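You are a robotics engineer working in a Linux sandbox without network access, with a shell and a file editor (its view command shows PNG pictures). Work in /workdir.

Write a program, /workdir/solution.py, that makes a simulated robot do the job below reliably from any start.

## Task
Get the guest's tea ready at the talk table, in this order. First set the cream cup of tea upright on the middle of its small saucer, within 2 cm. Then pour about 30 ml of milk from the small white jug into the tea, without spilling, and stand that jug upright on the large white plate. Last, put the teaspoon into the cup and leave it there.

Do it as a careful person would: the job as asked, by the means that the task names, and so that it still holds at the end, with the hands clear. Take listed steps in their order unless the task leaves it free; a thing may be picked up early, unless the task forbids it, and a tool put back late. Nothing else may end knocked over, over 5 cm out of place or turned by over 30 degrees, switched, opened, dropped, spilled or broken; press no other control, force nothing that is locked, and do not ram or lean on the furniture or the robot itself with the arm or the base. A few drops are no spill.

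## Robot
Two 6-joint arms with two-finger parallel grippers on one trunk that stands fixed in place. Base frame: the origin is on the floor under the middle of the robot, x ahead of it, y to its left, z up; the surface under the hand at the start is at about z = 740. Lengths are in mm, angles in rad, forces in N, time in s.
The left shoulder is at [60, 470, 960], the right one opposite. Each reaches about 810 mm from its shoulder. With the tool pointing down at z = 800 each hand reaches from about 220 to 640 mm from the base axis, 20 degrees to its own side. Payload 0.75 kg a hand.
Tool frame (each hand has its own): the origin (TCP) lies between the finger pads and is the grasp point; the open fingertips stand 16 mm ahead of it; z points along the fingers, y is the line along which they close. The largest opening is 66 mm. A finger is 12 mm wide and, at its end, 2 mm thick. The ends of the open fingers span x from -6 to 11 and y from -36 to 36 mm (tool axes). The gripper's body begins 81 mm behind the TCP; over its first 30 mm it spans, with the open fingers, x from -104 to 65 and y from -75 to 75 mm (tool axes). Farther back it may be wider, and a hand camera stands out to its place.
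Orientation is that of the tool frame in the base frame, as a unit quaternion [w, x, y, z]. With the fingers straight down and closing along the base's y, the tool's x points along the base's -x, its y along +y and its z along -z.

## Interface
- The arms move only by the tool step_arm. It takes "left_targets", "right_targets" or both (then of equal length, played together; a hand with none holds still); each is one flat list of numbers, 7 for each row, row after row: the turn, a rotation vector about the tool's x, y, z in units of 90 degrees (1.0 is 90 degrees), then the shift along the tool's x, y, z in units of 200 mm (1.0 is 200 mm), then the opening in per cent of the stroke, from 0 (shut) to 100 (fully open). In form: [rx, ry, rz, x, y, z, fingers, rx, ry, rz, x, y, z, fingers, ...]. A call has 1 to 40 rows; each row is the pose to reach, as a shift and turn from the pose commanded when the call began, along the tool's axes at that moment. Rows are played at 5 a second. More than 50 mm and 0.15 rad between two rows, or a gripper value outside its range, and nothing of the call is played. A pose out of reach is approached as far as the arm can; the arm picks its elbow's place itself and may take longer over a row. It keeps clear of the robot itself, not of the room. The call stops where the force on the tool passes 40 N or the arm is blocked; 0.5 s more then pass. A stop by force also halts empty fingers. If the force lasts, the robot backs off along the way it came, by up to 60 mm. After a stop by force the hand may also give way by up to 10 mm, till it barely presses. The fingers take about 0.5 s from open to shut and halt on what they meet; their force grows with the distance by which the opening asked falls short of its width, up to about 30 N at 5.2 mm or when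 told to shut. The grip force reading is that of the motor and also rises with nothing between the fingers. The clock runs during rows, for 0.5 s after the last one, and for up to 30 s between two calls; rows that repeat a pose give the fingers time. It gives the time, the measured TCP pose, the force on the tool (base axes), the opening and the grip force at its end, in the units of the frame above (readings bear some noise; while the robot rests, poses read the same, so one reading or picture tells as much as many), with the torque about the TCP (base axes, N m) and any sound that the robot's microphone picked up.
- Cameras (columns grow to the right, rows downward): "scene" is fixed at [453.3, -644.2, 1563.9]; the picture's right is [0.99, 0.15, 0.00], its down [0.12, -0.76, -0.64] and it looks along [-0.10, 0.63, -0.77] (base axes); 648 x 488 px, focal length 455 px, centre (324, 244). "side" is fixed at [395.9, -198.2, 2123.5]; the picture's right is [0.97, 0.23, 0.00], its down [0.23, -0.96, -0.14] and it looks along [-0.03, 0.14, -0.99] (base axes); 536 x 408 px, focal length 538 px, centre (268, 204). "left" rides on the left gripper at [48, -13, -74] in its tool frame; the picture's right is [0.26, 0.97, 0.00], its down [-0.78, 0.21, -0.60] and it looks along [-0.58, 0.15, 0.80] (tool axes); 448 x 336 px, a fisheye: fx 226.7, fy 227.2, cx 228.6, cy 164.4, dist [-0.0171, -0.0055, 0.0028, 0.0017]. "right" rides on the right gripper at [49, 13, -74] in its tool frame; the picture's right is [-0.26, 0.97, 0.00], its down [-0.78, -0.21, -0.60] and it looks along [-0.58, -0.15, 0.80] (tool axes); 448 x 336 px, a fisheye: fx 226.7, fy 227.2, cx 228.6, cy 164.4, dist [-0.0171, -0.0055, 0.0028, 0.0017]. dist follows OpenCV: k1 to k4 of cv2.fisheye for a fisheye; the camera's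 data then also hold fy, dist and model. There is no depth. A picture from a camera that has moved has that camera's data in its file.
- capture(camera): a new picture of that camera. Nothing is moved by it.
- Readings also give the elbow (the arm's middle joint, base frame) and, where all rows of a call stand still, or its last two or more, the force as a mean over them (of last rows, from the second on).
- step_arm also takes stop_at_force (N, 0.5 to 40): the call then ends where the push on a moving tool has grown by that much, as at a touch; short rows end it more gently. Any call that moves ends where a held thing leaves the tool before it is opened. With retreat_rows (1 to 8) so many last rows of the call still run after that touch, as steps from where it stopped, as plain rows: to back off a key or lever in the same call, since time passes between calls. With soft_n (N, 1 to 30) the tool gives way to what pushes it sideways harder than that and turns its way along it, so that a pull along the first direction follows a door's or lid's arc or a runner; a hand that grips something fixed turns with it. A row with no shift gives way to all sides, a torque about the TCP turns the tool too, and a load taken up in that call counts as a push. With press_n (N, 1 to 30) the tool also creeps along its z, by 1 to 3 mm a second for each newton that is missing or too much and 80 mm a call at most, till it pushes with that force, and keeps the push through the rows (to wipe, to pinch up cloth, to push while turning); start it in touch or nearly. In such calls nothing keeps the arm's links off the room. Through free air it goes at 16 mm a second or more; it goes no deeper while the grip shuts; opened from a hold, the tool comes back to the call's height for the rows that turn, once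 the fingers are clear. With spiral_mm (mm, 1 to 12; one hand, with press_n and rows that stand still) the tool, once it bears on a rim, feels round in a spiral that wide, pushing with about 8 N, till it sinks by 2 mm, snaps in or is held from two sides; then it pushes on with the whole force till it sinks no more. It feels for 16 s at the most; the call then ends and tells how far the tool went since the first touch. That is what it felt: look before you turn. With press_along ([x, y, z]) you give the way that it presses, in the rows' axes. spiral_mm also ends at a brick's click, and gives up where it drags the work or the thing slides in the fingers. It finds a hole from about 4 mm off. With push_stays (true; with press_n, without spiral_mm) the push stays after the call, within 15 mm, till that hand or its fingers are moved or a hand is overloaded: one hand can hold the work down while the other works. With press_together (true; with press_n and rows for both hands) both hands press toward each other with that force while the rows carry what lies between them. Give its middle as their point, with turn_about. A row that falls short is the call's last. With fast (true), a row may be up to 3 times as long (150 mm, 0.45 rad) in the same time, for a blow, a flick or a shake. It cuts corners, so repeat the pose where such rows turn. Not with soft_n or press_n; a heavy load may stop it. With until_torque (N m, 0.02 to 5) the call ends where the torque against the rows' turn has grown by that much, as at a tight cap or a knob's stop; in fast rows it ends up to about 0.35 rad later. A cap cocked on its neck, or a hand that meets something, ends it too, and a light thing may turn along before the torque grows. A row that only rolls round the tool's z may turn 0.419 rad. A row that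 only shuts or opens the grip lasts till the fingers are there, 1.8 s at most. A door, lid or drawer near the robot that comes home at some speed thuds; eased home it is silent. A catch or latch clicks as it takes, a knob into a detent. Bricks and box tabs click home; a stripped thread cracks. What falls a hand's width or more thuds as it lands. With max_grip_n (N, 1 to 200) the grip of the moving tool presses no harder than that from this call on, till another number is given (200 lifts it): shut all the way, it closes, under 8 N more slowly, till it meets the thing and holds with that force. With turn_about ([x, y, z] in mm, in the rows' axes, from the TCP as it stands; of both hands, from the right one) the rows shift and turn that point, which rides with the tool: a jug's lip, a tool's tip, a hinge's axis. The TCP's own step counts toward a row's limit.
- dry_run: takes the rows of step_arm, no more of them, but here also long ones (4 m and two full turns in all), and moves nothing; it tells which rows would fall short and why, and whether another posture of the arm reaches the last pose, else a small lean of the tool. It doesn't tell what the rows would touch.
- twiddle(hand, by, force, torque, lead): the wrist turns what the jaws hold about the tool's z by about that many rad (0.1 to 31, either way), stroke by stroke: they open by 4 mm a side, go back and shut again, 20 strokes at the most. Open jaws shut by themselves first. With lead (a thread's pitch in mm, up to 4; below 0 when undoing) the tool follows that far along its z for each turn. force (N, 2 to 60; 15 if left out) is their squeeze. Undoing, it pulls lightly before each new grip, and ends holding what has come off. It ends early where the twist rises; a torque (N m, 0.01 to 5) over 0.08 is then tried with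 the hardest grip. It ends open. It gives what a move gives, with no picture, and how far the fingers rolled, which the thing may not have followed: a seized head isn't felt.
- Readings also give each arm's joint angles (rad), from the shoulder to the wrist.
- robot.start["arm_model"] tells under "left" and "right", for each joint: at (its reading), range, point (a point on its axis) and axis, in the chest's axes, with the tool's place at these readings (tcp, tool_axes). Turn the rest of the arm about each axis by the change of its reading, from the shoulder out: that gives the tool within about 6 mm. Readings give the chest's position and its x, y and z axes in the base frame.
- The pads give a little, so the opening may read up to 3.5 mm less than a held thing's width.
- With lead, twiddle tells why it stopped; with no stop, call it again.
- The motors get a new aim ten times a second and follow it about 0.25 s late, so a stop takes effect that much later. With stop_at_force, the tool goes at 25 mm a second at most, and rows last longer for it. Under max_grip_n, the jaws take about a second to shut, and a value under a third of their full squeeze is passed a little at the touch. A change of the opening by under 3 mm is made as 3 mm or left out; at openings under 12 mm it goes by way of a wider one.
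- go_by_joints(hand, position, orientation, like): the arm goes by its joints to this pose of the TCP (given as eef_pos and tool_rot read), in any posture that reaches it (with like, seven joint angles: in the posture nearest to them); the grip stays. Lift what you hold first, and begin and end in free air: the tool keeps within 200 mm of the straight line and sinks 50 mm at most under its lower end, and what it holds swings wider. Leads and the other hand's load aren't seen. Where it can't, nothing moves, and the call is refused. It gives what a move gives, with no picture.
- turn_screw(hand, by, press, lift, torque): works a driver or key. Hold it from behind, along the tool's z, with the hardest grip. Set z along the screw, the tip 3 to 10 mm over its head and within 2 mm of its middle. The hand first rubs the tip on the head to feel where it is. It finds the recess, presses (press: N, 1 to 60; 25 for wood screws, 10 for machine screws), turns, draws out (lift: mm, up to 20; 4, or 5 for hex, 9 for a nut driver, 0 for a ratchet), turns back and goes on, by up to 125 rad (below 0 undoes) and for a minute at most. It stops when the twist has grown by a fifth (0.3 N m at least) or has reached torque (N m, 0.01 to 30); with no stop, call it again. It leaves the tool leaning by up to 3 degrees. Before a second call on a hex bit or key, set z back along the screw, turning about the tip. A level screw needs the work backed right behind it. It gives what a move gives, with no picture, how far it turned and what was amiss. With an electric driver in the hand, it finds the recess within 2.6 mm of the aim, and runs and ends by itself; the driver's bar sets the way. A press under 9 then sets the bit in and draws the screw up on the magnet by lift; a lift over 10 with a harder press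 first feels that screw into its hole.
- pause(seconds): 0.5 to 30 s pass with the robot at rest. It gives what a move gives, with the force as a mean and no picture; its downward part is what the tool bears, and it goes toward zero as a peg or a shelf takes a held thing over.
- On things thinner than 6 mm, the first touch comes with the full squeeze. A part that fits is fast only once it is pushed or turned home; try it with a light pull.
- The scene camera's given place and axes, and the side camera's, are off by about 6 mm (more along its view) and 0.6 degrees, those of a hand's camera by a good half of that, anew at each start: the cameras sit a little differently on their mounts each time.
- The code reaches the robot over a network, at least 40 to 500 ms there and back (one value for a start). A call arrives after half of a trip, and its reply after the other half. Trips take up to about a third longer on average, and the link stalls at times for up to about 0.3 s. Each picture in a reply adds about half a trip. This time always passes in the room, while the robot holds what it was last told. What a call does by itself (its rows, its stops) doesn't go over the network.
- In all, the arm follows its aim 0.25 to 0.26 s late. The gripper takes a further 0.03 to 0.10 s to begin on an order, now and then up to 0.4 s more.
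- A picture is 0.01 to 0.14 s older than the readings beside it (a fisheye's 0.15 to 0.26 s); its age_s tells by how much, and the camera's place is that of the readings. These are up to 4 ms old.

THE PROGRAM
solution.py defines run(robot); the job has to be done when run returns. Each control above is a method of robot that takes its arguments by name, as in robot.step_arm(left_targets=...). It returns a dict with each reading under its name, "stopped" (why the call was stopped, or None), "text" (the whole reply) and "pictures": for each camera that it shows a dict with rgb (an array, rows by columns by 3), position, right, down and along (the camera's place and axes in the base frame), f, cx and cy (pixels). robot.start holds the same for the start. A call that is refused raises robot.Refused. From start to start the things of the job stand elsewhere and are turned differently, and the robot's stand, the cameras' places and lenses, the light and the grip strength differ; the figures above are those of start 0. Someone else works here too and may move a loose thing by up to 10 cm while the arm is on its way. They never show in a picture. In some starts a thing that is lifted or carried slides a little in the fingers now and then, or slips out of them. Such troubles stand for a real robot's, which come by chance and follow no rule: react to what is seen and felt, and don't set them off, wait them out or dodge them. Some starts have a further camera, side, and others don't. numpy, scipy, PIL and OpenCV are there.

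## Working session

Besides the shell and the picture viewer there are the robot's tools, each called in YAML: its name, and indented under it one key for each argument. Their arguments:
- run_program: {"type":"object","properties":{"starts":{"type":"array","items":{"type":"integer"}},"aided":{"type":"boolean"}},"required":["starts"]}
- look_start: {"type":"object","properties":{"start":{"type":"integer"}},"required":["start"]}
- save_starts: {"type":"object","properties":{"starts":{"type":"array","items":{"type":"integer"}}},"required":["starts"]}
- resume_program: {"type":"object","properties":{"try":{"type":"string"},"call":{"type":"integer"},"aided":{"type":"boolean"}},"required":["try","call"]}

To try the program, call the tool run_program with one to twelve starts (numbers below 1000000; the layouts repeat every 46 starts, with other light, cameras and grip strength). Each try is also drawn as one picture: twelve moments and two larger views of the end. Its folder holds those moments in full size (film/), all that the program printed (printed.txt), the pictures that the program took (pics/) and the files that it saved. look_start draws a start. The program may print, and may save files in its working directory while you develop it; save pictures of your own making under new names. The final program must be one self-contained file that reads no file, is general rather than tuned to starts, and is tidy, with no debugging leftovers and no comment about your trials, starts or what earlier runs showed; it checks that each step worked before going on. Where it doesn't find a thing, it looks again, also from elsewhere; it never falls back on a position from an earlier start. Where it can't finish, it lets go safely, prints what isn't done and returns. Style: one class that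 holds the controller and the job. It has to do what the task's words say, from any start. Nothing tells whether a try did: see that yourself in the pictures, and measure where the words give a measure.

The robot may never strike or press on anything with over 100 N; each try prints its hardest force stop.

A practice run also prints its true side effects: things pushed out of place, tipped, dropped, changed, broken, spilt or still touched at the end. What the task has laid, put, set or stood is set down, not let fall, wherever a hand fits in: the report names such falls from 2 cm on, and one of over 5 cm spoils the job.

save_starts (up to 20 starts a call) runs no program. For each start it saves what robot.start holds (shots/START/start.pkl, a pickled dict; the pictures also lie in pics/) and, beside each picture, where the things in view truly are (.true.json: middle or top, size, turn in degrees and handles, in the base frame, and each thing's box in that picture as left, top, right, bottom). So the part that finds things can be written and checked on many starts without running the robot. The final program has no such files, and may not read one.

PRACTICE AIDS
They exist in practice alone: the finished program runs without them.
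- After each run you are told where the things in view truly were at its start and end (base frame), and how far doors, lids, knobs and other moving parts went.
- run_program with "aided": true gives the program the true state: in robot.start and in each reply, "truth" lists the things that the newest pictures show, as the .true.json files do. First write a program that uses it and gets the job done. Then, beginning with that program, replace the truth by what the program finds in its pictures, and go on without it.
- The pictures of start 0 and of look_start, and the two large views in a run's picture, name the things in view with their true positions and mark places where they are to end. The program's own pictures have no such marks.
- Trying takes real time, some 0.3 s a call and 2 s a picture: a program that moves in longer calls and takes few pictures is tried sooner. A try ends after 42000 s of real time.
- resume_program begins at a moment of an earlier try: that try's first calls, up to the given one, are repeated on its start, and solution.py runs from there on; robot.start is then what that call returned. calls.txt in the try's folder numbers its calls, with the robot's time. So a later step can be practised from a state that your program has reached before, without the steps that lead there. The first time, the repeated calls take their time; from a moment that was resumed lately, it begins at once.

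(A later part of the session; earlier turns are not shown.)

```bash
cd /workdir && cat src/e_estimate.py src/e_find.py
```

```text
# ---------------------------------------------------------------- the controller and the job

class Hitch(Exception):
    """A step went wrong and may be tried again."""


class Unfinished(Exception):
    """The job cannot go on."""


def spread(turn, shift):
    """Standard deviations of a pose, from degrees and mm."""
    return np.r_[np.broadcast_to(turn, 3) * DEG, np.broadcast_to(shift, 3)]


JOINT_ERROR = np.array([1.5, 0.9, 0.8, 2.6, 1.6, 2.2]) * DEG
JOINT_PLAY = np.array([0.12, 0.12, 0.15, 0.2, 0.2, 0.25]) * DEG
REVERSAL_SCATTER = np.array([0.9, 2.5, 1.5, 0.5, 0.5, 0.3])
STANDING = spread([0.05, 0.05, 8], [8, 8, 0.2])
HELD_MATCH, MATCH, FOUND, SURE = 0.28, 0.38, 0.44, 0.65
SHOWN, NEAR, SPARE = 0.3, 14.0, 0.04
MILK, ML_PER_MM, ML_PER_RAD = 30.0, np.pi * TEA_RADIUS ** 2 / 1000, 6.0 / DEG
WORK_AREA = (200, -440), (800, 330)
LOOKOUTS = np.array([[370, 60, TABLE], [400, -220, TABLE], [540, 120, TABLE], [580, -200, TABLE]])
FREE_SPOTS = np.stack(grid(np.arange(340, 581, 40), np.arange(-140, 141, 40), [TABLE]), 1)


class TeaService:
    def __init__(self, robot):
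        self.robot, self.reading, self.random = robot, robot.start, np.random.default_rng(0)
        self.shapes = dict(cup=cup_shape(TEA_LEVEL), saucer=dish_shape(64.8, 16.3, 0.35),
                           jug=jug_shape(), plate=dish_shape(98.0, 19.5, 1.3),
                           spoon=spoon_shape(), glass=glass_shape())
        self.fixed = [name for name in ("scene", "side") if name in robot.start["pictures"]]
        names = [*self.shapes, *(f"{name} camera" for name in [*self.fixed, *HANDS]),
                 *(f"{hand} {part}" for hand in HANDS for part in ("error", "play"))]
        self.slot = {name: slice(6 * i, 6 * i + 6) for i, name in enumerate(names)}
        self.cov = np.zeros((6 * len(names),) * 2)
        self.value, self.parent, self.arms, self.views = {}, {}, {}, {}
        self.tea_before, self.poured = None, 0.0
        self.empty = {name: [] for name in self.shapes}
        for name in self.fixed:
            self.assume(f"{name} camera", stated_pose(robot.start["pictures"][name]), spread(0.5, 5))
        for hand in HANDS:
            mount = inverse(self.read_pose(hand)) @ stated_pose(robot.start["pictures"][hand])
            self.assume(f"{hand} camera", mount, spread(0.28, 2.8), hand)
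            self.assume(f"{hand} error", np.zeros(6), JOINT_ERROR)
            self.assume(f"{hand} play", np.zeros(6), JOINT_PLAY)
            self.arms[hand] = Record(command=self.read_pose(hand), way=np.ones(6),
                                     lag=np.zeros((2, 6)), grip=100.0, load=0.0)

    # ------------------------------------------------------------ readings and the estimate

    def read_pose(self, hand):
        w, x, y, z = self.reading[f"{hand}_tool_rot"]
        return pose(Rotation.from_quat([x, y, z, w]).as_matrix(), self.reading[f"{hand}_eef_pos"])

    def read_joints(self, hand):
        return np.delete(self.reading[f"{hand}_joint angles"], 2)

    def width(self, hand):
        return self.reading[f"{hand}_grip_width"]

    def joint_error(self, hand):
        return self.value[f"{hand} error"] + self.value[f"{hand} play"]

    def joints(self, hand):
        return self.read_joints(hand) + self.joint_error(hand)

    def known(self):
        return [name for name in self.shapes if name in self.value]

    def held_by(self, hand):
        return [name for name in self.known() if self.parent[name] == hand]

    def holder(self, name):
        return self.parent.get(name)

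    def assume(self, name, value, deviation, parent=None):
        slot = self.slot[name]
        self.value[name], self.parent[name] = value, parent
        self.cov[slot] = self.cov[:, slot] = 0
        self.doubt(name, deviation)

    def doubt(self, name, deviation):
        self.cov[self.slot[name], self.slot[name]] += np.diag(deviation ** 2)

    def doubt_grip(self, name, turn, shift):
        """A held thing may have swung about the pads and slid between them."""
        lever = np.eye(6)
        lever[3:, :3] = np.cross(np.eye(3), self.value[name][:3, 3]).T
        lever = lever * spread([turn, 1.3 * turn, turn], [shift, 0.4 * shift, shift])
        self.cov[self.slot[name], self.slot[name]] += lever @ lever.T

    def belief(self):
        return dict(self.value), dict(self.parent), self.cov.copy()

    def believe(self, belief):
        self.value, self.parent, self.cov = dict(belief[0]), dict(belief[1]), belief[2].copy()

    @contextmanager
    def supposing(self, name, value=None, parent=None):
        """Try out a place for the thing; the estimate is as before afterwards."""
        belief = self.belief()
        if value is not None:
            self.assume(name, value, STANDING, parent)
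        try:
            yield
        finally:
            self.believe(belief)

    def fade_play(self, hand, travel):
        """What is known of the joints' play holds less, the farther each has turned."""
        slot, kept = self.slot[f"{hand} play"], np.exp(-(np.abs(travel) + norm(travel)) / 0.4)
        self.value[f"{hand} play"] = self.value[f"{hand} play"] * kept
        self.cov[slot] *= kept[:, None]
        self.cov[:, slot] *= kept
        self.doubt(f"{hand} play", JOINT_PLAY * np.sqrt(1 - kept ** 2))
        self.doubt(f"{hand} error", 0.03 * JOINT_ERROR * np.sqrt(np.abs(travel)))

    def locate(self, name):
        """Pose of a hand, camera or thing, and its motion about the origin per state error."""
        motion = np.zeros((6, len(self.cov)))
        if name is None:
            return np.eye(4), motion
        if name in HANDS:
            T, axes, points = arm_frames(name, self.joints(name))
            for part in ("error", "play"):
                motion[:, self.slot[f"{name} {part}"]] = np.c_[axes, np.cross(points, axes)].T
            return T, motion
        base, motion = self.locate(self.parent[name])
        T, R = base @ self.value[name], base[:3, :3]
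        motion[:, self.slot[name]] = np.block([[R, 0 * R], [np.cross(T[:3, 3], R.T).T, R]])
        return T, motion

    def where(self, name):
        return self.locate(name)[0]

    def correct(self, prior, change):
        for name, value in prior.items():
            step = change[self.slot[name]]
            self.value[name] = value + step if value.ndim == 1 else nudged(value, step)

    # ------------------------------------------------------------ seeing

    def view_of(self, camera, picture):
        """The picture prepared for matching, blind where the robot is in the way."""
        view = make_view(camera, picture)
        eye, blind = self.where(f"{camera} camera"), np.zeros(view.grey.shape, np.uint8)
        for hand in HANDS:
            parts = [apply(self.where(hand), part) for part in finger_parts(self.width(hand), 6)]
            if hand != camera:
                parts += arm_parts(hand, self.joints(hand))
            for part in parts:
                ahead = part[unit(part - eye[:3, 3]) @ eye[:3, 2] > 0.15]
                if len(ahead) > 2:
                    hull = cv2.convexHull(project(picture, eye, ahead).round().astype(np.int32))
                    cv2.fillConvexPoly(blind, hull, 1)
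        view.blind = cv2.dilate(blind, np.ones((9, 9), np.uint8)) > 0
        if "dist" in picture:
            v, u = np.indices(blind.shape)
            view.blind |= np.hypot(u - picture["cx"], v - picture["cy"]) > 1.03 * picture["f"]
        return view

    def visible_line(self, view, name, place, eye, spacing):
        """The part of a thing's outline that the view can show, and what share that is."""
        line = outline(self.shapes[name], place, view.picture, eye, spacing)
        seen = in_sight(view, line.uv) & (unit(line.points - eye[:3, 3]) @ eye[:3, 2] > 0.2)
        for other in {"cup", "jug", "glass"} & set(self.known()) - {name}:
            frame = inverse(self.where(other))
            seen &= ~behind(self.shapes[other], apply(frame, line.points),
                            apply(frame, eye[:3, 3]), 2)
        return part_of(line, seen), seen.mean() if seen.size else 0.0

    def shown(self, view, name, place):
        return self.visible_line(view, name, place, self.where(f"{view.name} camera"), 3.0)[1]

    def sightings(self, view, names, spacing=3.0):
        """Expected outlines in the view, each with its pixels' motion per state error."""
        eye, eye_motion = self.locate(f"{view.name} camera")
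        lines = {}
        for name in names:
            if name == "fingers":
                place, motion = self.locate(view.name)
                line = outline(finger_shape(self.width(view.name)), place, view.picture, eye)
                line = part_of(line, in_sight(view, line.uv))
            else:
                place, motion = self.locate(name)
                line = self.visible_line(view, name, place, eye, spacing)[0]
            if len(line.uv) * spacing > 24:
                slopes = pixel_slopes(view.picture, eye, line)
                line.motion = (np.concatenate([np.cross(line.points[:, None], slopes), slopes], -1)
                               @ (motion - eye_motion))
                lines[name] = line
        return lines

    def search(self, view, names, prior, root):
        """The state error, in standard deviations, that best lays the outlines on edges."""
        found, scatter = np.zeros(root.shape[1]), None
        for stage in range(9):
            lines = self.sightings(view, names, 5.0).values()
            if not lines:
                break
            uv, normal, polarity, motion = [np.concatenate([vars(line)[key] for line in lines])
                                            for key in ("uv", "normal", "polarity", "motion")]
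            weight = np.concatenate([np.full(len(line.uv), min(0.8, 25 / len(line.uv)))
                                     for line in lines])
            motion = motion @ root
            across = np.einsum("nc,nck->nk", normal, motion) / np.sqrt(len(uv))
            if scatter is None:
                _, size, ways = np.linalg.svd(across, full_matrices=False)
                scatter = 1.2 * ways[size > 0.2]
            blurred = np.linalg.norm(across @ scatter.T)
            if blurred < 0.5:
                break
            reach = min([5, 4, 3, 3, 2, 2, 1, 1, 1][stage], int(0.5 * blurred + 0.8))
            steps = self.random.standard_normal((2500, len(scatter))) @ scatter
            steps[0] = 0
            guesses = uv + (steps @ motion.reshape(-1, len(found)).T).reshape(len(steps), -1, 2)
            score = (edge_support(view, reach, guesses, normal, polarity) @ weight
                     - 0.25 * norm(found + steps) ** 2)
            best = steps[np.argsort(-score)[:40]]
            found = found + best[:5].mean(0)
            scatter = (best - best[:5].mean(0)) * np.sqrt(1.3 / len(best))
            self.correct(prior, root @ found)
        return found

    def fit(self, view, names, search=True):
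        """Update the estimate with these things' outlines; tells how well each one matched."""
        size, ways = np.linalg.eigh(self.cov)
        root = ways[:, size > 1e-12] * np.sqrt(size[size > 1e-12])
        prior = dict(self.value)
        found = self.search(view, names, prior, root) if search else np.zeros(root.shape[1])
        for reach, leniency in ((3.5, 0.65), (3, 0.8), (2.5, 1), (2, 1), (2, 1)):
            information, pull, match = np.eye(len(found)), np.zeros(len(found)), {}
            for name, line in self.sightings(view, names).items():
                offset, clear = nearest_edges(view, line.uv, line.normal, line.polarity, reach)
                weight = clear / (1 + (2 * offset / reach) ** 2) ** 2
                match[name] = weight.sum() / (len(weight) + 6)
                if match[name] > leniency * (HELD_MATCH if self.holder(name) else MATCH):
                    across = np.einsum("nc,nck->nk", line.normal, line.motion) @ root
                    weighted = across.T * weight * min(0.6, 50 / len(weight))
                    information += weighted @ across
                    pull += weighted @ (offset + across @ found)
            found = np.linalg.solve(information, pull)
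            self.correct(prior, root @ found)
        self.cov = root @ np.linalg.solve(information, root.T)
        return match

    def scan(self, view, name, corner, far_corner, step, yaws, z):
        """Edge support of the thing standing at each place of a grid: places and scores."""
        eye, shape = self.where(f"{view.name} camera"), self.shapes[name]
        spots = np.stack(grid(*[np.arange(a, b, step) for a, b in zip(corner, far_corner)], [z]), 1)
        tile = np.clip(0.15 * (eye[2, 3] - z), 25, 100)
        tiles = np.unique(spots // tile, axis=0, return_inverse=True)[1].ravel()
        scores = np.zeros((len(yaws), len(spots)))
        for members in (tiles == i for i in range(tiles.max() + 1)):
            middle = spots[members].mean(0)
            distance = norm(middle - eye[:3, 3])
            if (middle - eye[:3, 3]) @ eye[:3, 2] < 0.35 * distance:
                continue
            reach = int(np.clip(round(0.6 * step * view.picture["f"] / distance), 1, 5))
            for i, yaw in enumerate(yaws):
                line = outline(shape, pose(rot_z(yaw), middle), view.picture, eye, 3.0 + reach)
                slopes = pixel_slopes(view.picture, eye, line).reshape(-1, 3)
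                moved = ((spots[members] - middle) @ slopes.T).reshape(members.sum(), -1, 2)
                support = edge_support(view, reach, line.uv + moved, line.normal, line.polarity)
                scores[i, members] = support.sum(1) / (len(line.uv) + 10)
        return pose(rot_z(yaws[scores.argmax(0)]), spots), scores.max(0)

    def match_at(self, view, name, place):
        line, share = self.visible_line(view, name, place, self.where(f"{view.name} camera"), 3.0)
        if len(line.uv) < 12 or share < SHOWN:
            return 0.0
        offset, clear = nearest_edges(view, line.uv, line.normal, line.polarity, 2.5)
        return (clear / (1 + (0.6 * offset) ** 2) ** 2).sum() / (len(clear) + 10)

    def candidates(self, view, name, corner, far_corner, z):
        """The likeliest places of the thing in that region, as (match, pose), best first."""
        turns = self.shapes[name].turns
        yaws = np.arange(0, 360, 15 if name == "spoon" else 90 if turns else 360) * DEG
        places, scores = self.scan(view, name, corner, far_corner, 5, yaws, z)
        for other in set(self.known()) - {name}:
            if self.parent[other] is None and abs(self.where(other)[2, 3] - z) < 3:
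                apart = 0.8 * (max(self.shapes[name].radii) + max(self.shapes[other].radii))
                scores[norm(places[:, :3, 3] - self.where(other)[:3, 3]) < apart] = 0
        found = []
        while len(found) < 4 and scores.max() > 0.05:
            place = places[scores.argmax()]
            scores[norm(places[:, :3, 3] - place[:3, 3]) < 30] = 0
            for half, step, swing in ((9, 3, 180), (3, 1, 8)):
                yaws = heading(place[:3, 0]) + np.linspace(-swing, swing, 37 if swing > 8 else 9) * DEG
                near, score = self.scan(view, name, place[:2, 3] - half, place[:2, 3] + half + 1,
                                        step, yaws if turns else yaws[:1], z)
                place = near[score.argmax()]
            found.append((self.match_at(view, name, place), place))
        return sorted(found, key=lambda item: -item[0])

    def track_held(self, view, name):
        """Follow a held thing that has sagged or slid in the fingers."""
        def trial(turn):
            with self.supposing(name):
                self.doubt_grip(name, turn, 0.4 * turn)
                return self.fit(view, [name]).get(name, 0.0), self.value[name]

        self.doubt_grip(name, 1, 0.5)
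        match, grip = max(map(trial, (5, 10, 10, 15, 15, 20)), key=lambda result: result[0])
        if match > max(trial(0)[0] + 0.04, HELD_MATCH):
            self.assume(name, grip, spread(1.5, 1.5), self.holder(name))

    def look(self, camera, after=0.5):
        """Update the estimate with a picture, unless nothing has moved since that camera's last."""
        if camera not in self.views:
            self.reading = self.robot.pause(seconds=after)
            view = self.view_of(camera, self.robot.capture(camera=camera)["pictures"][camera])
            for name in self.held_by(camera):
                self.track_held(view, name)
            view.match = self.fit(view, self.known())
            self.views[camera] = view
        return self.views[camera]

    # ------------------------------------------------------------ finding

    def moved(self, name, place):
        """How far the thing is from place, a rad of turn counting as 40 mm where it shows."""
        twist = twist_between(place, self.where(name))
        return norm(np.r_[twist[3:5], 40 * twist[2] * self.shapes[name].turns])

    def find_in(self, views, name, region, z=TABLE):
        """Search the region, and take a place that fits clearly better than the estimate."""
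        def score(place, handicap):
            with self.supposing(name, place):
                matches = [self.fit(view, [name]).get(name, 0.0) for view in views]
                return 0.7 * max(matches) + 0.3 * sum(matches) - handicap, matches, self.belief()

        def handicap(place):
            far = name in self.value and norm((place - self.where(name))[:2, 3]) > NEAR
            return 0.03 + 0.1 * far + 0.1 * sum(norm(place[:2, 3] - spot) < 25
                                                for spot in self.empty[name])

        places = [place for view in views
                  for match, place in self.candidates(view, name, *region, z) if match > 0.25]
        stayed = 0.0
        if name in self.value:
            stayed = score(None, 0)[0]
            places = [place for place in places if self.moved(name, place) > 4]
        results = [score(place, handicap(place)) for place in places]
        results = [result for result in results if result[0] > stayed and max(result[1]) > FOUND]
        if results:
            _, matches, belief = max(results, key=lambda result: result[0])
            self.believe(belief)
            for view, match in zip(views, matches):
                view.match[name] = match
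        return bool(results)

    def confirm(self, name, *cameras):
        """Whether a camera shows the thing in its place. A new place takes a second camera."""
        for camera in cameras:
            view, place = self.look(camera), self.where(name)
            if self.shown(view, name, place) > SHOWN:
                if view.match.get(name, 0) < SURE:
                    self.find_in([view], name, (place[:2, 3] - 125, place[:2, 3] + 125), place[2, 3])
                if view.match.get(name, 0) > MATCH and self.moved(name, place) < NEAR:
                    return True
        return False

    def forget(self, name):
        self.empty[name].append(self.value.pop(name)[:2, 3])

    def seek(self, name, *cameras):
        """Make sure of where a thing stands, if need be with a free hand's camera."""
        if name not in self.value:
            self.find_in([self.look(camera) for camera in self.fixed], name, WORK_AREA)
        elif self.confirm(name, *cameras, *self.fixed):
            return
        free = [hand for hand in HANDS if not self.held_by(hand)]
        for turn, lookout in enumerate([*LOOKOUTS, *LOOKOUTS]):
            place = self.where(name) if name in self.value else pose(p=lookout)
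            hands = sorted(free, key=lambda hand: norm(place[:3, 3] - shoulder(hand)))
            elevation = (45, 65, 55)[turn % 3] * DEG
            hand = next((hand for hand in hands if self.vantage(hand, place[:3, 3], elevation)), None)
            if not hand:
                continue
            seen = name in self.value and self.confirm(name, hand)
            if not seen and name in self.value and self.moved(name, place) < NEAR:
                self.forget(name)
            if name not in self.value:
                self.find_in([self.look(camera) for camera in (hand, *self.fixed)], name, WORK_AREA)
            self.park(hand)
            if seen:
                return
        raise Unfinished(f"the {name} was not found")

    def survey(self):
        """Find the things in the first pictures, then look again with the arms out of the way."""
        pictures = self.robot.start["pictures"]
        for hand in HANDS:
            self.fit(make_view(hand, pictures[hand]), ["fingers"])
        views = [self.view_of(camera, pictures[camera]) for camera in [*self.fixed, *HANDS]]
        for name in ("plate", "cup", "saucer", "jug"):
            self.find_in(views[:1], name, WORK_AREA)
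        for view in views:
            self.fit(view, self.known())
        for name in ("glass", "spoon", "plate", "cup", "saucer", "jug"):
            self.find_in(views, name, WORK_AREA)
        for hand in HANDS:
            self.park(hand)
        for name in self.shapes:
            if self.look(self.fixed[0]).match.get(name, 0) < FOUND:
                self.find_in([self.look(camera) for camera in self.fixed], name, WORK_AREA)
        for name in self.shapes:
            if name not in self.value and name != "glass":
                self.seek(name)
```

```bash
cd /workdir && cat src/f_motion.py src/g_plan.py src/h_job.py
```

```text
    # ------------------------------------------------------------ moving

    def cloud(self, hand, path):
        """Points on the arm, its fingers and its load at each posture."""
        front = finger_parts(self.width(hand), 14)
        front += [apply(self.value[name], skin(self.shapes[name])) for name in self.held_by(hand)]
        parts = arm_parts(hand, path) + [apply(tool_pose(hand, path), np.vstack(front))]
        return np.concatenate(parts, -2)

    def clearance(self, hand, path, width=None, touching=()):
        """Least gap around the arm and its load at each posture.

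        The load, or else the fingers, may meet the things named in touching, and the table.
        """
        T, held = tool_pose(hand, path), self.held_by(hand)
        parts = [np.concatenate(arm_parts(hand, path), -2),
                 apply(T, np.vstack(finger_parts(width or self.width(hand), 14)))]
        parts += [apply(T @ self.value[name], skin(self.shapes[name])) for name in held]
        gap = gap_to_room(np.concatenate(parts[:1] if touching else parts, -2)).min(-1)
        for name in set(self.known()) - set(held):
            points = np.concatenate(parts[:-1] if name in touching else parts, -2)
            place, wary = self.where(name), 12 if name == "glass" else 0
            near = norm(points - place[:3, 3]).min(-1) < 220
            gap[near] = np.minimum(gap[near],
                                   gap_to(self.shapes[name], place, points[near]).min(-1) - wary)
        return gap

    def send(self, hand, commands):
        """Play the commanded poses."""
        arm = self.arms[hand]
        for part in np.split(commands, range(40, len(commands), 40)):
            steps = inverse(arm.command) @ part
            rows = np.c_[rot_vector(steps[:, :3, :3]) / (90 * DEG), steps[:, :3, 3] / 200,
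                         np.full(len(steps), arm.grip)]
            before = self.read_joints(hand)
            self.views.clear()
            try:
                self.reading = self.robot.step_arm(**{f"{hand}_targets": rows.ravel().tolist()})
            except self.robot.Refused as refusal:
                raise Hitch(f"the {hand} arm refused a move: {refusal}") from refusal
            self.fade_play(hand, self.read_joints(hand) - before)
            arm.command = part[-1]
            if self.reading["stopped"]:
                arm.command = self.read_pose(hand)
                raise Hitch(f"the {hand} arm stopped: {self.reading['stopped']}")

    def drive(self, hand, postures, learn=True):
        """Run through true postures, five a second, leading each joint by its known lag."""
        arm, at = self.arms[hand], self.read_joints(hand)
        commands, moved = [solve_arm(hand, arm.command)], np.zeros(6, bool)
        for goal in postures - self.joint_error(hand):
            moves = np.abs(goal - at) > 0.0012
            arm.way = np.where(moves, np.sign(goal - at), arm.way)
            at, moved = np.where(moves, goal, at), moved | moves
            learned = (arm.way > 0).astype(int), np.arange(6)
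            lag = joint_lag(hand, goal, arm.way, arm.load) + arm.lag[learned]
            command = np.where(moved, goal - lag, commands[-1])
            count = int(stride(hand, np.array([commands[-1], command]))[0] / 40) + 1
            commands += list(np.linspace(commands[-1], command, count + 1)[1:])
        self.send(hand, tool_pose(hand, np.array(commands[1:] + 3 * commands[-1:])))
        if learn:
            missed = np.where(moved, self.read_joints(hand) - goal, 0)
            arm.lag[learned] = np.clip(arm.lag[learned] + 0.8 * missed, -1.2 * DEG, 1.2 * DEG)

    def settle(self, hand, T, within):
        """Take out the remaining error, sparing joints that would have to turn back."""
        weight = spread(1 / DEG ** 2, 1)
        for _ in range(4):
            here, axes, points = arm_frames(hand, self.joints(hand))
            miss = twist_between(here, T) * weight
            if norm(miss) < within:
                break
            effect = (np.c_[axes, np.cross(axes, here[:3, 3] - points)] * weight).T
            options = []
            for used in np.stack(grid(*[[0, 1]] * 6), 1):
                part = effect * used
                step = np.linalg.solve(part.T @ part + 400 * np.eye(6), part.T @ miss)
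                scatter = np.where(step * self.arms[hand].way < 0, REVERSAL_SCATTER, 0.25) * used
                options.append((norm(miss - effect @ step) ** 2 + scatter @ scatter, step))
            step = min(options, key=lambda option: option[0])[1]
            if not step.any():
                break
            self.drive(hand, self.joints(hand) + step[None])

    def follow(self, hand, path, pace=35, within=3.0):
        """Follow a joint path at up to pace mm a row; within None ends it against something."""
        if path_margin(path) < min(-0.1, joint_margin(self.joints(hand)) - 0.02):
            raise Hitch(f"the way is out of the {hand} arm's reach")
        run = np.r_[0, np.cumsum(stride(hand, path) + 1e-6)]
        rows = int(1.57 * run[-1] / pace) + 2
        legs = rows // 34 + 1
        for leg in range(legs):
            along = (leg + eased(-(-rows // legs))[1:]) * run[-1] / legs
            postures = np.stack([np.interp(along, run, q) for q in path.T], 1)
            self.drive(hand, postures, learn=within is not None)
        if within is not None:
            self.settle(hand, tool_pose(hand, path[-1]), within)

    def straight(self, hand, T, **options):
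        self.follow(hand, solve_arm(hand, blend(self.where(hand), T)), **options)

    def route(self, hand, goal):
        """A joint path to the goal posture whose gap to everything widens away from both ends."""
        other = cKDTree(self.cloud(other_than(hand), self.joints(other_than(hand))))
        best, least = None, np.inf
        for leave, arrive in sorted(zip(*grid(*[[0, 50, 100, 160, 230]] * 2)), key=sum):
            out, back = rising(hand, self.joints(hand), leave), rising(hand, goal, arrive)[::-1]
            path = np.vstack([out, np.linspace(out[-1], back[0], 30), back])
            apart = other.query(self.cloud(hand, path)[:, ::3], distance_upper_bound=100)[0]
            gap = np.minimum(self.clearance(hand, path), apart.min(1) - 30)
            run = np.r_[0, np.cumsum(norm(np.diff(tool_pose(hand, path)[:, :3, 3], axis=0)))]
            wanted = np.minimum(gap[0] + 0.4 * run, gap[-1] + 0.4 * (run[-1] - run)) - 3
            short = np.maximum(np.minimum(wanted, 40) - gap, 0).max()
            if short < least and gap.min() >= min(12, gap[0] - 2, gap[-1] - 2):
                best, least = path, short + 1e-3
            if least < 1:
                break
        return best

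    def travel(self, hand, T, **options):
        path = self.route(hand, solve_arm(hand, T))
        if path is None:
            raise Hitch(f"the {hand} arm has no free way")
        self.follow(hand, path, **options)

    def carry_route(self, name, start, goal):
        """A clear, low joint path that takes a held thing from pose to pose without a swing."""
        hand, grasp = self.holder(name), inverse(self.value[name])
        ends = solve_arm(hand, np.array([start, goal]) @ grasp)
        needed = min(12, self.clearance(hand, ends, 12).min() - 2)
        share = np.linspace(0, 1, 31)
        hump = np.minimum(1, 6 * np.minimum(share, 1 - share))[:, None]
        inward = level(heading(shoulder(hand) - (start[:3, 3] + goal[:3, 3]) / 2))
        detours = sorted(zip(*grid([0, 8, 20, 55, 95, 135], [0, 50, 100, 170])),
                         key=lambda detour: 3 * detour[0] + detour[1])
        turn = heading((goal @ inverse(start))[:3, 0])
        for spin in (turn, turn - np.copysign(2 * np.pi, turn)):
            direct = blend(start, pose(rot_z(-spin) @ goal[:3, :3], goal[:3, 3]), len(share))
            direct[:, :3, :3] = rot_z(spin * share) @ direct[:, :3, :3]
            for rise, pull in detours:
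                by = rise * hump * UP + pull * np.sin(np.pi * share)[:, None] * inward
                path = solve_arm(hand, shifted(direct, by) @ grasp)
                if (joint_margin(path).min() >= min(0, joint_margin(ends).min()) - 0.02
                        and np.abs(np.diff(path, axis=0)).max() < 0.5
                        and self.clearance(hand, path, 12).min() >= needed):
                    return path
        return None

    def set_grip(self, hand, width):
        arm = self.arms[hand]
        arm.grip = float(np.clip(width / 0.66, 0, 100))
        self.send(hand, np.array([arm.command] * 3))

    def withdraw(self, hand):
        """Draw the empty fingers up from whatever they are at, and open them."""
        if self.width(hand) < 55:
            self.follow(hand, rising(hand, self.joints(hand), 55), pace=9, within=10)
            self.set_grip(hand, 66)

    def park(self, hand):
        self.withdraw(hand)
        if norm(twist_between(self.where(hand), parked(hand))) > 60:
            self.travel(hand, parked(hand), within=25)

    # ------------------------------------------------------------ planning

    def viewpoints(self, hand, target, distances, elevation, others):
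        """Postures that show the target past the other arm's postures, the best first."""
        mount = self.value[f"{hand} camera"]
        azimuth, dip, roll, far = grid(np.arange(36) * 10 * DEG,
                                       elevation + np.array([-8, 0, 8, 16]) * DEG,
                                       np.arange(8) * 45 * DEG, distances)
        sight, ray = pointing(azimuth, dip) @ rot_z(roll), unit(mount[:3, 2] + UP)
        R = sight @ rot(unit(np.cross(ray, UP)) * np.arccos(ray[2]))
        q = solve_arm(hand, pose(R, target - far[:, None] * sight[:, :, 2] - R @ mount[:3, 3]))
        cost = (far / 60 + 4 * np.abs(dip - elevation) + 0.3 * np.abs(np.sin(roll))
                + 0.2 * np.abs(np.nan_to_num(q) - self.joints(hand)).sum(1))
        order = np.argsort(cost)
        order = order[joint_margin(q[order]) > 0.05]
        obstacles = cKDTree(self.cloud(other_than(hand), others).reshape(-1, 3))
        run = far[order, None] * np.linspace(0.1, 1, 20)
        aside = obstacles.query(target - run[..., None] * sight[order, None, :, 2],
                                distance_upper_bound=30)[0]
        for i in order[(aside > np.minimum(9 + 0.1 * run, 28)).all(1)]:
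            if (obstacles.query(self.cloud(hand, q[i]), distance_upper_bound=40)[0].min() > 35
                    and self.clearance(hand, q[[i]])[0] > 20):
                yield q[i]

    def tea_viewpoints(self, watcher, pour):
        return self.viewpoints(watcher, self.where("cup")[:3, 3] + 80 * UP, [170, 205, 250, 300],
                               43 * DEG, pour[POUR_TILTS > DRY_TILT - DEG])

    def go_to_any(self, hand, postures):
        for posture in islice(postures, 6):
            path = self.route(hand, posture)
            if path is not None:
                self.follow(hand, path, within=12)
                return True
        return False

    def vantage(self, hand, target, elevation):
        return self.go_to_any(hand, self.viewpoints(hand, target, [260, 320, 400, 480], elevation,
                                                    self.joints(other_than(hand))))

    def steps_of(self, goal, hand=None):
        """The goal's options in place; what the other hand is to watch must not be in its way."""
        place = self.where(goal.on)[:3, 3]
        if not goal.watched:
            return shifted(goal.steps, place)
        side = heading(goal.steps[:, -1, :3, 3]) - heading(shoulder(other_than(hand)) - place)
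        return shifted(goal.steps[np.abs(wrap(side)) > 40 * DEG], place)

    def way_to(self, name, start, goal, margin=-0.04, gap=2):
        """The easiest of the goal's options for a held thing: the path there, and its steps."""
        hand, grasp = self.holder(name), inverse(self.value[name])
        steps = self.steps_of(goal, hand)
        q = solve_arm(hand, steps @ grasp)
        ease = path_margin(q)
        effort = np.abs(np.nan_to_num(q[:, 0] - solve_arm(hand, start @ grasp))).sum(1)
        suitable = (i for i in np.argsort(0.06 * effort - np.minimum(ease, 0.3))
                    if ease[i] > margin and self.clearance(hand, q[i], 12, goal.touching).min() > gap
                    and (not goal.watched or any(True for _ in self.tea_viewpoints(other_than(hand), q[i]))))
        for i in islice(suitable, 3):
            path = self.carry_route(name, start, steps[i, 0])
            if path is not None:
                return Record(path=path, steps=steps[i])
        return None

    def plan(self, name, *goals):
        """A hand and a grasp that take the standing thing through each goal in turn."""
        family, descent = GRASPS[name], lifted(self.where(name), [HOVER, LIFT, 0])
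        options = []
        for hand in HANDS:
            ease = reach_of(hand, descent[None], family.poses)[:, 0]
            for goal in goals:
                reach = reach_of(hand, self.steps_of(goal, hand), family.hanging[ease > 0]).max(1)
                ease[ease > 0] = np.minimum(ease[ease > 0], reach - SPARE)
            cost = family.costs - np.minimum(ease, 0.3) + self.random.uniform(0, 0.02, len(ease))
            options += [Record(cost=cost[i], hand=hand, grasp=family.poses[i], hanging=family.hanging[i])
                        for i in np.flatnonzero(ease > 0)]
        clear = (plan for plan in sorted(options, key=lambda plan: plan.cost)
                 if self.clearance(plan.hand, solve_arm(plan.hand, descent @ plan.grasp),
                                   family.opening, [name]).min() > 8)
        for plan in islice(clear, 25):
            with self.supposing(name, inverse(plan.hanging), plan.hand):
                start = descent[1]
                for goal in goals:
                    way = self.way_to(name, start, goal, SPARE, 7)
                    if not way:
                        break
                    start = way.steps[0]
                else:
                    return plan
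        return None

    def bare_table(self, name):
        """The goal of standing the thing anywhere on the free middle of the table."""
        gaps = np.min([gap_to(self.shapes[other], self.where(other), FREE_SPOTS + 15 * UP)
                       for other in self.known() if other != name], 0)
        spots = FREE_SPOTS[gaps > min(norm(skin(self.shapes[name])[:, :2]).max() + 15, gaps.max() - 1)]
        return goal_at(None, np.concatenate([shifted(ON_TABLE.steps, spot) for spot in spots]),
                       ON_TABLE.touching)

    def relay(self, name, goal):
        """A stop on the table from where a new grasp, by either hand, reaches the goal."""
        def ease(hand, steps):
            """How easily one grasp serves both each stop and these steps."""
            able = reach_of(hand, steps, family.hanging).max(1, keepdims=True)
            return np.minimum(reach_of(hand, stops, family.poses[able[:, 0] > 0]),
                              able[able[:, 0] > 0]).max(0, initial=-1)

        family, holder, here = GRASPS[name], self.holder(name), self.where(name)
        stops = self.bare_table(name).steps
        arriving = ([reach_of(holder, stops, inverse(self.value[name])[None])[0]] if holder
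                    else [ease(hand, here[None, None]) for hand in HANDS])
        leaving = [ease(hand, self.steps_of(goal, hand)) for hand in HANDS]
        both = np.minimum(np.minimum(np.max(arriving, 0), np.max(leaving, 0)), 0.25)
        order = np.argsort(norm(stops[:, -1, :3, 3] - here[:3, 3]) / 5000 - both)
        for i in order[both[order] > 0][:40:3]:
            stop = goal_at(None, stops[[i]], ON_TABLE.touching)
            with self.supposing(name, stops[i, -1]):
                onward = self.plan(name, goal)
            if onward and (self.way_to(name, here, stop) if holder else self.plan(name, stop)):
                return stop
        raise Unfinished(f"no hand can take the {name} to the {goal.on}")

    # ------------------------------------------------------------ taking and setting down

    def gripping(self, name):
        low, high = GRASPS[name].widths
        return low <= self.width(self.holder(name)) <= high

    def check_hold(self, name):
        """Look at a held thing, so that its place in the fingers is known again."""
        self.look(self.holder(name))
        if not self.gripping(name):
            raise Hitch(f"the {name} left the fingers")

    def pick(self, name, plan):
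        hand, planned = plan.hand, self.where(name)

        def above(height):
            return lifted(self.where(name), height) @ plan.grasp

        self.park(other_than(hand))
        self.travel(hand, above(HOVER), within=6)
        for height, pace in ((LIFT, 10), (0, 6)):
            if not self.confirm(name, hand, *self.fixed) or self.moved(name, planned) > NEAR:
                raise Hitch(f"the {name} is not where it was seen")
            if height:
                self.set_grip(hand, GRASPS[name].opening)
            self.straight(hand, above(height), pace=pace, within=1.5)
        self.look(hand)
        self.settle(hand, above(0), 2.0)
        self.set_grip(hand, 0)
        self.assume(name, inverse(self.where(hand)) @ self.where(name), spread(1, 1), hand)
        if not self.gripping(name):
            raise Hitch(f"the fingers missed the {name}")
        self.arms[hand].load = GRASPS[name].mass
        self.straight(hand, lifted(self.where(hand), LIFT), pace=6, within=6)
        self.check_hold(name)

    def move_held(self, name, place, **options):
        self.straight(self.holder(name), place @ inverse(self.value[name]), **options)

    def carry(self, name, goal):
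        """Carry a held thing to the goal's first step; tells the steps, or None if there is no way."""
        way = self.way_to(name, self.where(name), goal)
        if not way:
            return None
        self.follow(self.holder(name), way.path, pace=14)
        self.check_hold(name)
        return way.steps

    def let_go(self, name, place, deviation):
        """Open the fingers and draw them back from a thing that now rests near place."""
        hand = self.holder(name)
        self.assume(name, place, deviation)
        self.arms[hand].load = 0.0
        self.set_grip(hand, GRASPS[name].opening)
        self.withdraw(hand)

    def upright(self, name, z):
        T = self.where(name)
        return pose(rot_z(heading(T[:3, 0])), [*T[:2, 3], z])

    def set_down(self, name, place):
        hand = self.holder(name)
        self.move_held(name, lifted(place, 8), pace=6, within=2.5)
        self.check_hold(name)
        for depth in (1.5, 4, 7):
            self.move_held(name, lifted(place, -depth), pace=4, within=None)
            self.check_hold(name)
            if self.where(name)[2, 3] < place[2, 3] + 2.5:
                break
        self.let_go(name, self.upright(name, place[2, 3]), spread([1, 1, 5], [4, 4, 1]))
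        self.look(hand)
        self.park(hand)

    def bring(self, name, goal, *later):
        """Get the thing to the goal's first step, if need be by way of a stop on the table."""
        for _ in range(3):
            self.seek(goal.on)
            if not self.holder(name):
                self.seek(name)
                self.pick(name, later and self.plan(name, goal, *later) or self.plan(name, goal)
                          or self.plan(name, self.relay(name, goal)))
            aim = self.where(goal.on)[:3, 3]
            steps = self.carry(name, goal)
            if steps is None:
                self.set_down(name, self.carry(name, self.relay(name, goal))[-1])
                continue
            self.seek(goal.on, self.holder(name))
            shift = self.where(goal.on)[:3, 3] - aim
            if norm(shift) < NEAR:
                return shifted(steps, shift)
        raise Hitch(f"the {name} did not get to the {goal.on}")

    # ------------------------------------------------------------ the job

    def seated(self, name):
        seat = self.steps_of(SEATS[name])[0, -1]
        return not self.holder(name) and norm((self.where(name) - seat)[:3, 3]) < 12

    def seat(self, name):
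        """Stand the cup on the middle of the saucer, or the jug on the plate."""
        goal = SEATS[name]
        if name not in self.value or goal.on not in self.value or not self.seated(name):
            self.set_down(name, self.bring(name, goal)[-1])
        self.seek(name)
        self.seek(goal.on)
        if not self.seated(name):
            raise Hitch(f"the {name} is off its {goal.on}")

    def tea_level(self, view, eye):
        """Height of the tea where it meets the far wall, seen from eye in the cup's frame."""
        z, around = np.arange(34, 66, 0.1), heading(-eye[:3, 3]) + np.linspace(-54, 54, 55) * DEG
        wall = (TEA_RADIUS * level(around) + z[:, None, None] * UP).reshape(-1, 3)
        uv, to_jug = project(view.picture, eye, wall), inverse(self.where("jug")) @ self.where("cup")
        seen = (in_sight(view, uv) & through_mouth(wall, eye[:3, 3], 4.5)
                & ~behind(self.shapes["jug"], apply(to_jug, wall), apply(to_jug, eye[:3, 3]), 8))
        colours = sample(blur(view.rgb, 0.5), uv.reshape(len(z), -1, 2))
        colours = np.ma.array(colours, mask=np.repeat(~seen, 3))
        steps = colours[16:] - colours[:-16]
        change = norm(np.ma.median(steps, 1).filled(0)) * (steps[..., 0].count(1) > 14)
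        z, peak = z[8:-8], change.argmax()
        if change[peak] < 7:
            raise Hitch("the tea's level cannot be seen")
        weight = np.maximum(change - 0.6 * change[peak], 0) * (np.abs(z - z[peak]) < 2.5)
        return weight @ z / weight.sum()

    def tilt_jug(self, steps, end, pace):
        """Tilt the jug along the pouring steps, from where it truly is."""
        hand, jug = self.holder("jug"), self.where("jug")
        share = np.clip(np.linspace(pour_tilt(jug), end, 12), 0, POUR_TILTS[-1]) / POUR_TILTS[1]
        index = np.minimum(share.astype(int), len(steps) - 2)
        poses = [nudged(steps[i], part * twist_between(steps[i], steps[i + 1]))
                 for i, part in zip(index, share - index)]
        astray = twist_between(poses[0], jug)
        poses = [nudged(T, left * astray) for T, left in zip(poses, np.linspace(1, 0, len(poses)))]
        self.follow(hand, solve_arm(hand, poses @ inverse(self.value["jug"])), pace=pace, within=9)

    def pour_watched(self, steps, watcher):
        """Tilt in small steps, while the other hand's camera reads how far the tea has risen."""
        first = self.look(watcher, after=1.5)
        seen_from = inverse(self.where("cup")) @ self.where(f"{watcher} camera")
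        self.shapes["cup"] = cup_shape()

        def measure(after):
            self.doubt_grip("jug", 1, 0.5)
            view = self.look(watcher, after)
            if view.match.get("cup", 0) < HELD_MATCH:
                raise Hitch("the cup is not to be seen")
            if view.match.get("jug", 0) < MATCH or not self.gripping("jug"):
                self.check_hold("jug")
            drift = inverse(stated_pose(first.picture)) @ stated_pose(view.picture)
            height = self.tea_level(view, seen_from @ drift)
            self.tea_before = self.tea_before or height
            self.poured = (height - self.tea_before) * ML_PER_MM

        measure(0)
        for _ in range(25):
            tilt = pour_tilt(self.where("jug"))
            if self.poured > MILK - 2 or tilt > POUR_TILTS[-1] - DEG:
                break
            more = np.clip((MILK - self.poured) / ML_PER_RAD, 0.6 * DEG, 4 * DEG)
            self.tilt_jug(steps, tilt + more, 6)
            measure(2.5 if self.poured > 4 else 1.0)
        self.tilt_jug(steps, DRY_TILT, 12)
        measure(1.5)

    def pour_milk(self):
        steps = self.bring("jug", POURING, SEATS["jug"])
        hand, watcher = self.holder("jug"), other_than(self.holder("jug"))
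        try:
            self.tilt_jug(steps, DRY_TILT, 12)
            self.check_hold("jug")
            pour = np.nan_to_num(solve_arm(hand, steps @ inverse(self.value["jug"])))
            if not self.go_to_any(watcher, self.tea_viewpoints(watcher, pour)):
                raise Hitch("no camera can watch the tea")
            self.pour_watched(steps, watcher)
        finally:
            if self.gripping("jug"):
                if pour_tilt(self.where("jug")) > DRY_TILT + 4 * DEG:
                    self.tilt_jug(steps, DRY_TILT, 12)
                self.park(watcher)
                self.tilt_jug(steps, 0, 14)
        self.check_hold("jug")
        if self.poured < MILK - 6:
            raise Hitch(f"only {self.poured:.0f} ml of milk went into the tea")

    def add_spoon(self):
        steps = self.bring("spoon", DIPPING)
        hand = self.holder("spoon")
        self.move_held("spoon", steps[0], pace=7, within=3)
        self.move_held("spoon", steps[-1], pace=7, within=None)
        if not self.gripping("spoon"):
            raise Hitch("the spoon left the fingers")
        leaning = rot_z(heading(steps[-1, :3, 0])) @ rot_y(52 * DEG)
        tip = apply(steps[-1], SPOON_TIP) + 6 * level(heading(steps[-1, :3, 0])) - 3 * UP
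        self.let_go("spoon", pose(leaning, tip - leaning @ SPOON_TIP), spread([20, 20, 20], 8))
        seen = any(self.look(camera).match.get("spoon", 0) > MATCH for camera in (hand, *self.fixed))
        self.park(hand)
        if not seen:
            self.forget("spoon")
            raise Hitch("the spoon is not to be seen in the cup")

    def recover(self):
        """Open a hand that has lost its thing, and take the free hands out of the way."""
        for hand in HANDS:
            for name in self.held_by(hand):
                if not self.gripping(name):
                    self.let_go(name, self.upright(name, TABLE + 2), spread([3, 3, 12], [12, 12, 3]))
            if not self.held_by(hand):
                self.park(hand)

    def attempt(self, step):
        for turn in range(5):
            try:
                if turn:
                    self.recover()
                return step()
            except Hitch as hitch:
                reason = hitch
        raise Unfinished(reason)

    def put_things_down(self):
        for name in [name for hand in HANDS for name in self.held_by(hand)]:
            steps = self.carry(name, self.bare_table(name))
            self.set_down(name, self.upright(name, TABLE) if steps is None else steps[-1])

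    def run(self):
        steps = {"set the cup on its saucer": lambda: self.seat("cup"),
                 "pour 30 ml of milk into the tea": self.pour_milk,
                 "stand the jug on the plate": lambda: self.seat("jug"),
                 "put the spoon into the cup": self.add_spoon}
        try:
            self.attempt(self.survey)
            for words, step in list(steps.items()):
                self.attempt(step)
                del steps[words]
        except Unfinished as reason:
            with suppress(Unfinished):
                self.attempt(lambda: (self.recover(), self.put_things_down()))
            print(f"Not done, as {reason}: {'; '.join(steps)}.")
```

```bash
cd /workdir && cat dev/harness.py dev/dry.py dev/mk.sh dev/lib.py dev/show.py dev/w5.py
```

```text
import pickle, time, traceback
np.set_printoptions(suppress=True,linewidth=200,precision=1)
NAMES={'cup':'tea cup','saucer':'saucer','jug':'milk jug','plate':'side plate','spoon':'teaspoon','glass':'tall glass'}
LOGF=open('trace.txt','w')
class Tap:
    def __init__(s,robot): s.robot=robot; s.start=robot.start; s.Refused=robot.Refused; s.log=[dict(call='start',args={},r=robot.start)]; s.truth={}; s.note(robot.start)
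    def note(s,r):
        for t in r.get('truth') or []: s.truth[t['name']]=t
    def say(s,*a): print(len(s.log)-1,*a,file=LOGF,flush=True)
    def __getattr__(s,n):
        def call(**kw):
            r=getattr(s.robot,n)(**kw); s.log.append(dict(call=n,args=kw,r=r)); s.note(r)
            if r.get('stopped'): s.say('STOP',r['stopped'])
            if 'out of reach' in r.get('text',''): s.say('REACH')
            for l in r.get('text','').split('\n'):
                if 'sound' in l or 'heard' in l: s.say('SOUND',l[:120])
            return r
        return call
    def save(s): pickle.dump(s.log,open('log.pkl','wb'))
def keep(job,view,tag=''):
    L=job.sightings(view,job.known()); job.robot.log[-1].update(tag=tag,lines={k:l.uv for k,l in L.items()},eye=job.where(view.name+' camera'),poses={k:job.where(k) for k in job.known()+list(HANDS)})
class Dev(TeaService):
    focus='cup'
    def note(s,t): s.robot.say('HITCH',t); print('HITCH',len(s.robot.log),t)
    def tr(s,k):
        t=s.robot.truth.get(NAMES[k])
        if k not in s.value: return ''
        T=s.where(k); c=apply(T,{'cup':[13.8,0,36.5],'jug':[18,0,50],'spoon':[0,0,7]}.get(k,[0,0,10]))
        return f"{k} {c} y{heading(T[:3,0])/DEG:.0f} t{tilt_of(T)/DEG:.1f}"+(f" | d{c-t['centre']} y{t['yaw']:.0f} t{t['tilt']}" if t else '')
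    def look(s,cam):
        b=s.belief(); tag=sys._getframe(1).f_code.co_name; v=super().look(cam); keep(s,v,tag); s.robot.log[-1].update(belief=b,match=v.match)
        s.robot.say(cam,tag,' '.join(f'{k[:3]}{x*100:.0f}' for k,x in v.match.items()),'|',s.tr(s.focus),f'w{s.width(cam)}' if cam in HANDS else ''); return v
    def find_in(s,views,k,region):
        r=super().find_in(views,k,region)
        if r: s.robot.say('FOUND',s.tr(k))
        return r
    def pick(s,k,p):
        s.focus=k; z=p.grasp.pose[:3,2]; s.robot.say('PICK',k,p.hand,f"sector{heading(p.grasp.pose[:3,3])/DEG:.0f} az{heading(z)/DEG:.0f} pitch{np.arcsin(-z[2])/DEG:.0f} xz{p.grasp.pose[2,0]:.1f}",[round(float(path_margin(w.postures)),2) for w in p.ways]); return super().pick(k,p)
    def tea_level(s,v):
        r=super().tea_level(v); s.robot.log[-1]['tea']=r; s.robot.say('TEA',np.array(r).round(2).tolist(),s.reading['time_s']); return r
import sys
def run(robot):
    tap=Tap(robot); j=Dev(tap); t=time.time()
    try: globals().get('experiment',Dev.run)(j); print(f'poured {j.poured:.1f} real {time.time()-t:.0f}s cpu {time.process_time():.0f}s')
    except Exception: print(traceback.format_exc()[-700:])
    finally: tap.save()
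from lib import *
# kinematic dry run of the whole job: ideal perception, sagging grips, optional moved thing
class Dry(TeaService):
    def __init__(j,s,seed):
        r=pickle.load(open(f'/workdir/shots/{s}/start.pkl','rb')); super().__init__(Record(start=r)); j.reading=dict(r); TP=true_poses(s); j.log=[]; j.rows=0; j.minclear=99; j.rng=g=np.random.default_rng(seed+1000*s); j.top=0
        if 'glass' not in TP: TP['glass']=j.candidates(make_view('scene',r['pictures']['scene']),'glass',(600,-250),(800,-30),TABLE)[0][1]
        for n,T in TP.items(): j.assume(n,T,STANDING)
        if seed:
            n=list(NAMES)[g.integers(5)]
            for _ in range(200):
                T=nudged(TP[n],np.r_[0,0,g.uniform(-.4,.4),g.uniform(30,100)*level(g.uniform(0,6.3))]); P=apply(T,skin(j.shapes[n])); P[:,2]=TABLE+15
                if min(gap_to(j.shapes[o],TP[o],P).min() for o in TP if o!=n)>15 and P[:,0].min()>215 and norm(T[:2,3])<max(640,norm(TP[n][:2,3])): j.assume(n,T,STANDING); j.log.append(f'[{n}->{T[0,3]:.0f},{T[1,3]:.0f}]'); break
    def survey(j):
        for h in HANDS: j.park(h)
    def drive(j,h,P,learn=True):
        assert np.isfinite(P).all(); j.rows+=len(P)+5; j.reading[h+'_joint angles']=np.insert(P[-1],2,0); j.views.clear()
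        for n in j.held_by(h):
            if n!='spoon': T=tool_pose(h,P)@j.value[n]; j.top=max(j.top,T[tilt_of(T)<.15,2,3].max(initial=0)-TABLE)
    def set_grip(j,h,w): j.reading[h+'_grip_width']=max(w,5); j.rows+=6
    def look(j,c,after=0): return Record(match={k:.7 for k in j.shapes})
    def confirm(j,*a): return True
    def pick(j,n,p):
        z=p.grasp[:3,2]; j.log.append(f'{n}:{p.hand[0]}{np.arcsin(-z[2])/DEG:.0f}'); super().pick(n,p)
        if n!='spoon':
            T=j.where(n); G=j.where(p.hand); c=G[:3,3]; ax=unit(np.cross(T[:3,3]-c,-UP)); R=rot(ax*j.rng.uniform(3,7)*DEG+UP*j.rng.normal(0,4)*DEG); j.value[n]=inverse(G)@pose(R,c-R@c)@T
    def pour_watched(j,steps,w):
        e=j.where(w+' camera')[:3,3]-j.where('cup')[:3,3]-80*UP; h=j.holder('jug'); j.log.append(f'watch{norm(e):.0f}/{np.arcsin(unit(e)[2])/DEG:.0f} m{path_margin(solve_arm(h,steps@inverse(j.value["jug"]))):.2f} side{wrap(heading(steps[-1,:3,0])-heading(e))/DEG:.0f}')
        for t in(45,55,66,35): j.tilt_jug(steps,t*DEG,12)
        j.poured=30
    def attempt(j,step):
        def f():
            try: return step()
            except Hitch as e: j.log.append(f'HITCH({e})'); raise
        return super().attempt(f)
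if __name__=='__main__':
    import io,contextlib
    for seed in eval(sys.argv[2]) if len(sys.argv)>2 else [0]:
      for s in eval(sys.argv[1]):
        j=Dry(s,seed); t=time.time(); o=io.StringIO()
        with contextlib.redirect_stdout(o): j.run()
        print(s,seed,' '.join(j.log),f'top{j.top:.0f} {j.rows/5:.0f}s cpu{time.time()-t:.0f}',o.getvalue().strip()[:70],flush=True)
#!/bin/bash
cd /workdir; cat src/*.py dev/harness.py "$@" > solution.py; python3 -m py_compile solution.py && echo built
import sys,glob,pickle,time,json
def source(): return ''.join(open(f).read() for f in sorted(glob.glob('/workdir/src/*.py')))
exec(compile(source(),'src','exec'))
import vis
from vis import draw,sheet
np.set_printoptions(suppress=True,linewidth=200,precision=2)
NAMES={'cup':'tea cup','saucer':'saucer','jug':'milk jug','plate':'side plate','spoon':'teaspoon','glass':'tall glass'}
def tpose(t):
    off={'milk jug':18,'tea cup':13.8}.get(t['name'],0); R=rot_z(np.radians(t['yaw']))
    return pose(R,np.r_[t['centre'][:2],t['foot_top_z'][0]]-R[:,0]*off)
def true_poses(s):
    T=vis.truths(s%46); return {k:tpose(T[n]) for k,n in NAMES.items() if n in T}
def overlay(job,view,size=None,box=None):
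    L=job.sightings(view,job.known()); pic=dict(view.picture); rgb=pic['rgb'].copy()
    e=cv2.morphologyEx(view.blind.astype(np.uint8),cv2.MORPH_GRADIENT,np.ones((2,2)))>0; rgb[e]=(0,160,255); pic['rgb']=rgb
    h,w=rgb.shape[:2]; return draw(pic,[(l.uv,(0,0,255)) for l in L.values()] or [(np.zeros((1,2)),(0,0,0))],box=box or (w/2,h/2,w/2),size=size or w)
import sys,pickle,glob,numpy as np,cv2
sys.path.insert(0,'/workdir/dev')
from vis import sheet
# show.py RUN "idx expr" scale cols [raw]
L=pickle.load(open(glob.glob('/workdir/runs/'+sys.argv[1]+'*')[0]+'/log.pkl','rb')); P=[i for i,e in enumerate(L) if e['call']=='capture']
tags=lambda *t,cam=None:[i for i in P if L[i].get('tag') in t and cam in(None,L[i]['args']['camera'])]
idx=eval(sys.argv[2]); sc=float(sys.argv[3]); o=[]
for i in idx:
    e=L[i]; pic=list(e['r']['pictures'].values())[0]; k=448*sc/pic['rgb'].shape[1]; im=cv2.resize(pic['rgb'][:,:,::-1],(int(448*sc),int(336*sc)),interpolation=cv2.INTER_CUBIC)
    if len(sys.argv)<6:
        for u in e.get('lines',{}).values():
            for x in (u[::2]+.5)*k-.5: cv2.circle(im,tuple(np.round(x*16).astype(int).tolist()),14,(0,200,0),-1,cv2.LINE_AA,4)
    if 'dist' in pic: im=im[::-1,::-1].copy()
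    cv2.putText(im,f"{i} {e['args']['camera']} {e.get('tag','')}",(5,15),0,0.5,(0,0,255),1); o.append(im)
sheet(o,int(sys.argv[4]))
from dry import *
for s in range(36):
    TP=true_poses(s); p=TP['saucer'][:3,3]; print(s,p[:2].round(),f"L{norm((p-shoulder('left'))[:2]):.0f} R{norm((p-shoulder('right'))[:2]):.0f}",end=' | ' if s%4<3 else '\n')
class D(Dry):
    def relay(j,n,goal):
        if goal.watched:
            print('cup',j.where('cup')[:3,3],'handle',heading(j.where('cup')[:3,0])/DEG)
            for h in HANDS:
                st=j.steps_of(goal,h); r=reach_of(h,st,GRASPS[n].hanging); a=reach_of(h,j.steps_of(Record(on='cup',steps=goal.steps,watched=False)),GRASPS[n].hanging)
                print(h,'all',a.max().round(2),(a.max(1)>0).sum(),'filtered',r.max().round(2),(r.max(1)>0).sum(),{int(round(heading(st[i,-1,:3,0])/DEG)):float(r[:,i].max().round(2)) for i in np.argsort(r.max(0)) if r[:,i].max()>0})
        return super().relay(n,goal)
    def carry_route(j,n,a,b):
        p=super().carry_route(n,a,b)
        if p is not None and n!='spoon' and j.holder(n) and j.width(j.holder(n))<10:
            T=tool_pose(j.holder(n),p)@j.value[n]
            if T[:,2,3].max()>TABLE+60: print('HIGH',n,j.holder(n),a[:3,3],heading(a[:3,0])/DEG,b[:3,3],heading(b[:3,0])/DEG,{k:j.where(k)[:2,3].round().tolist() for k in j.known()})
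        return p
for s in eval(sys.argv[1]): print('--',s); D(s,0).run()
```

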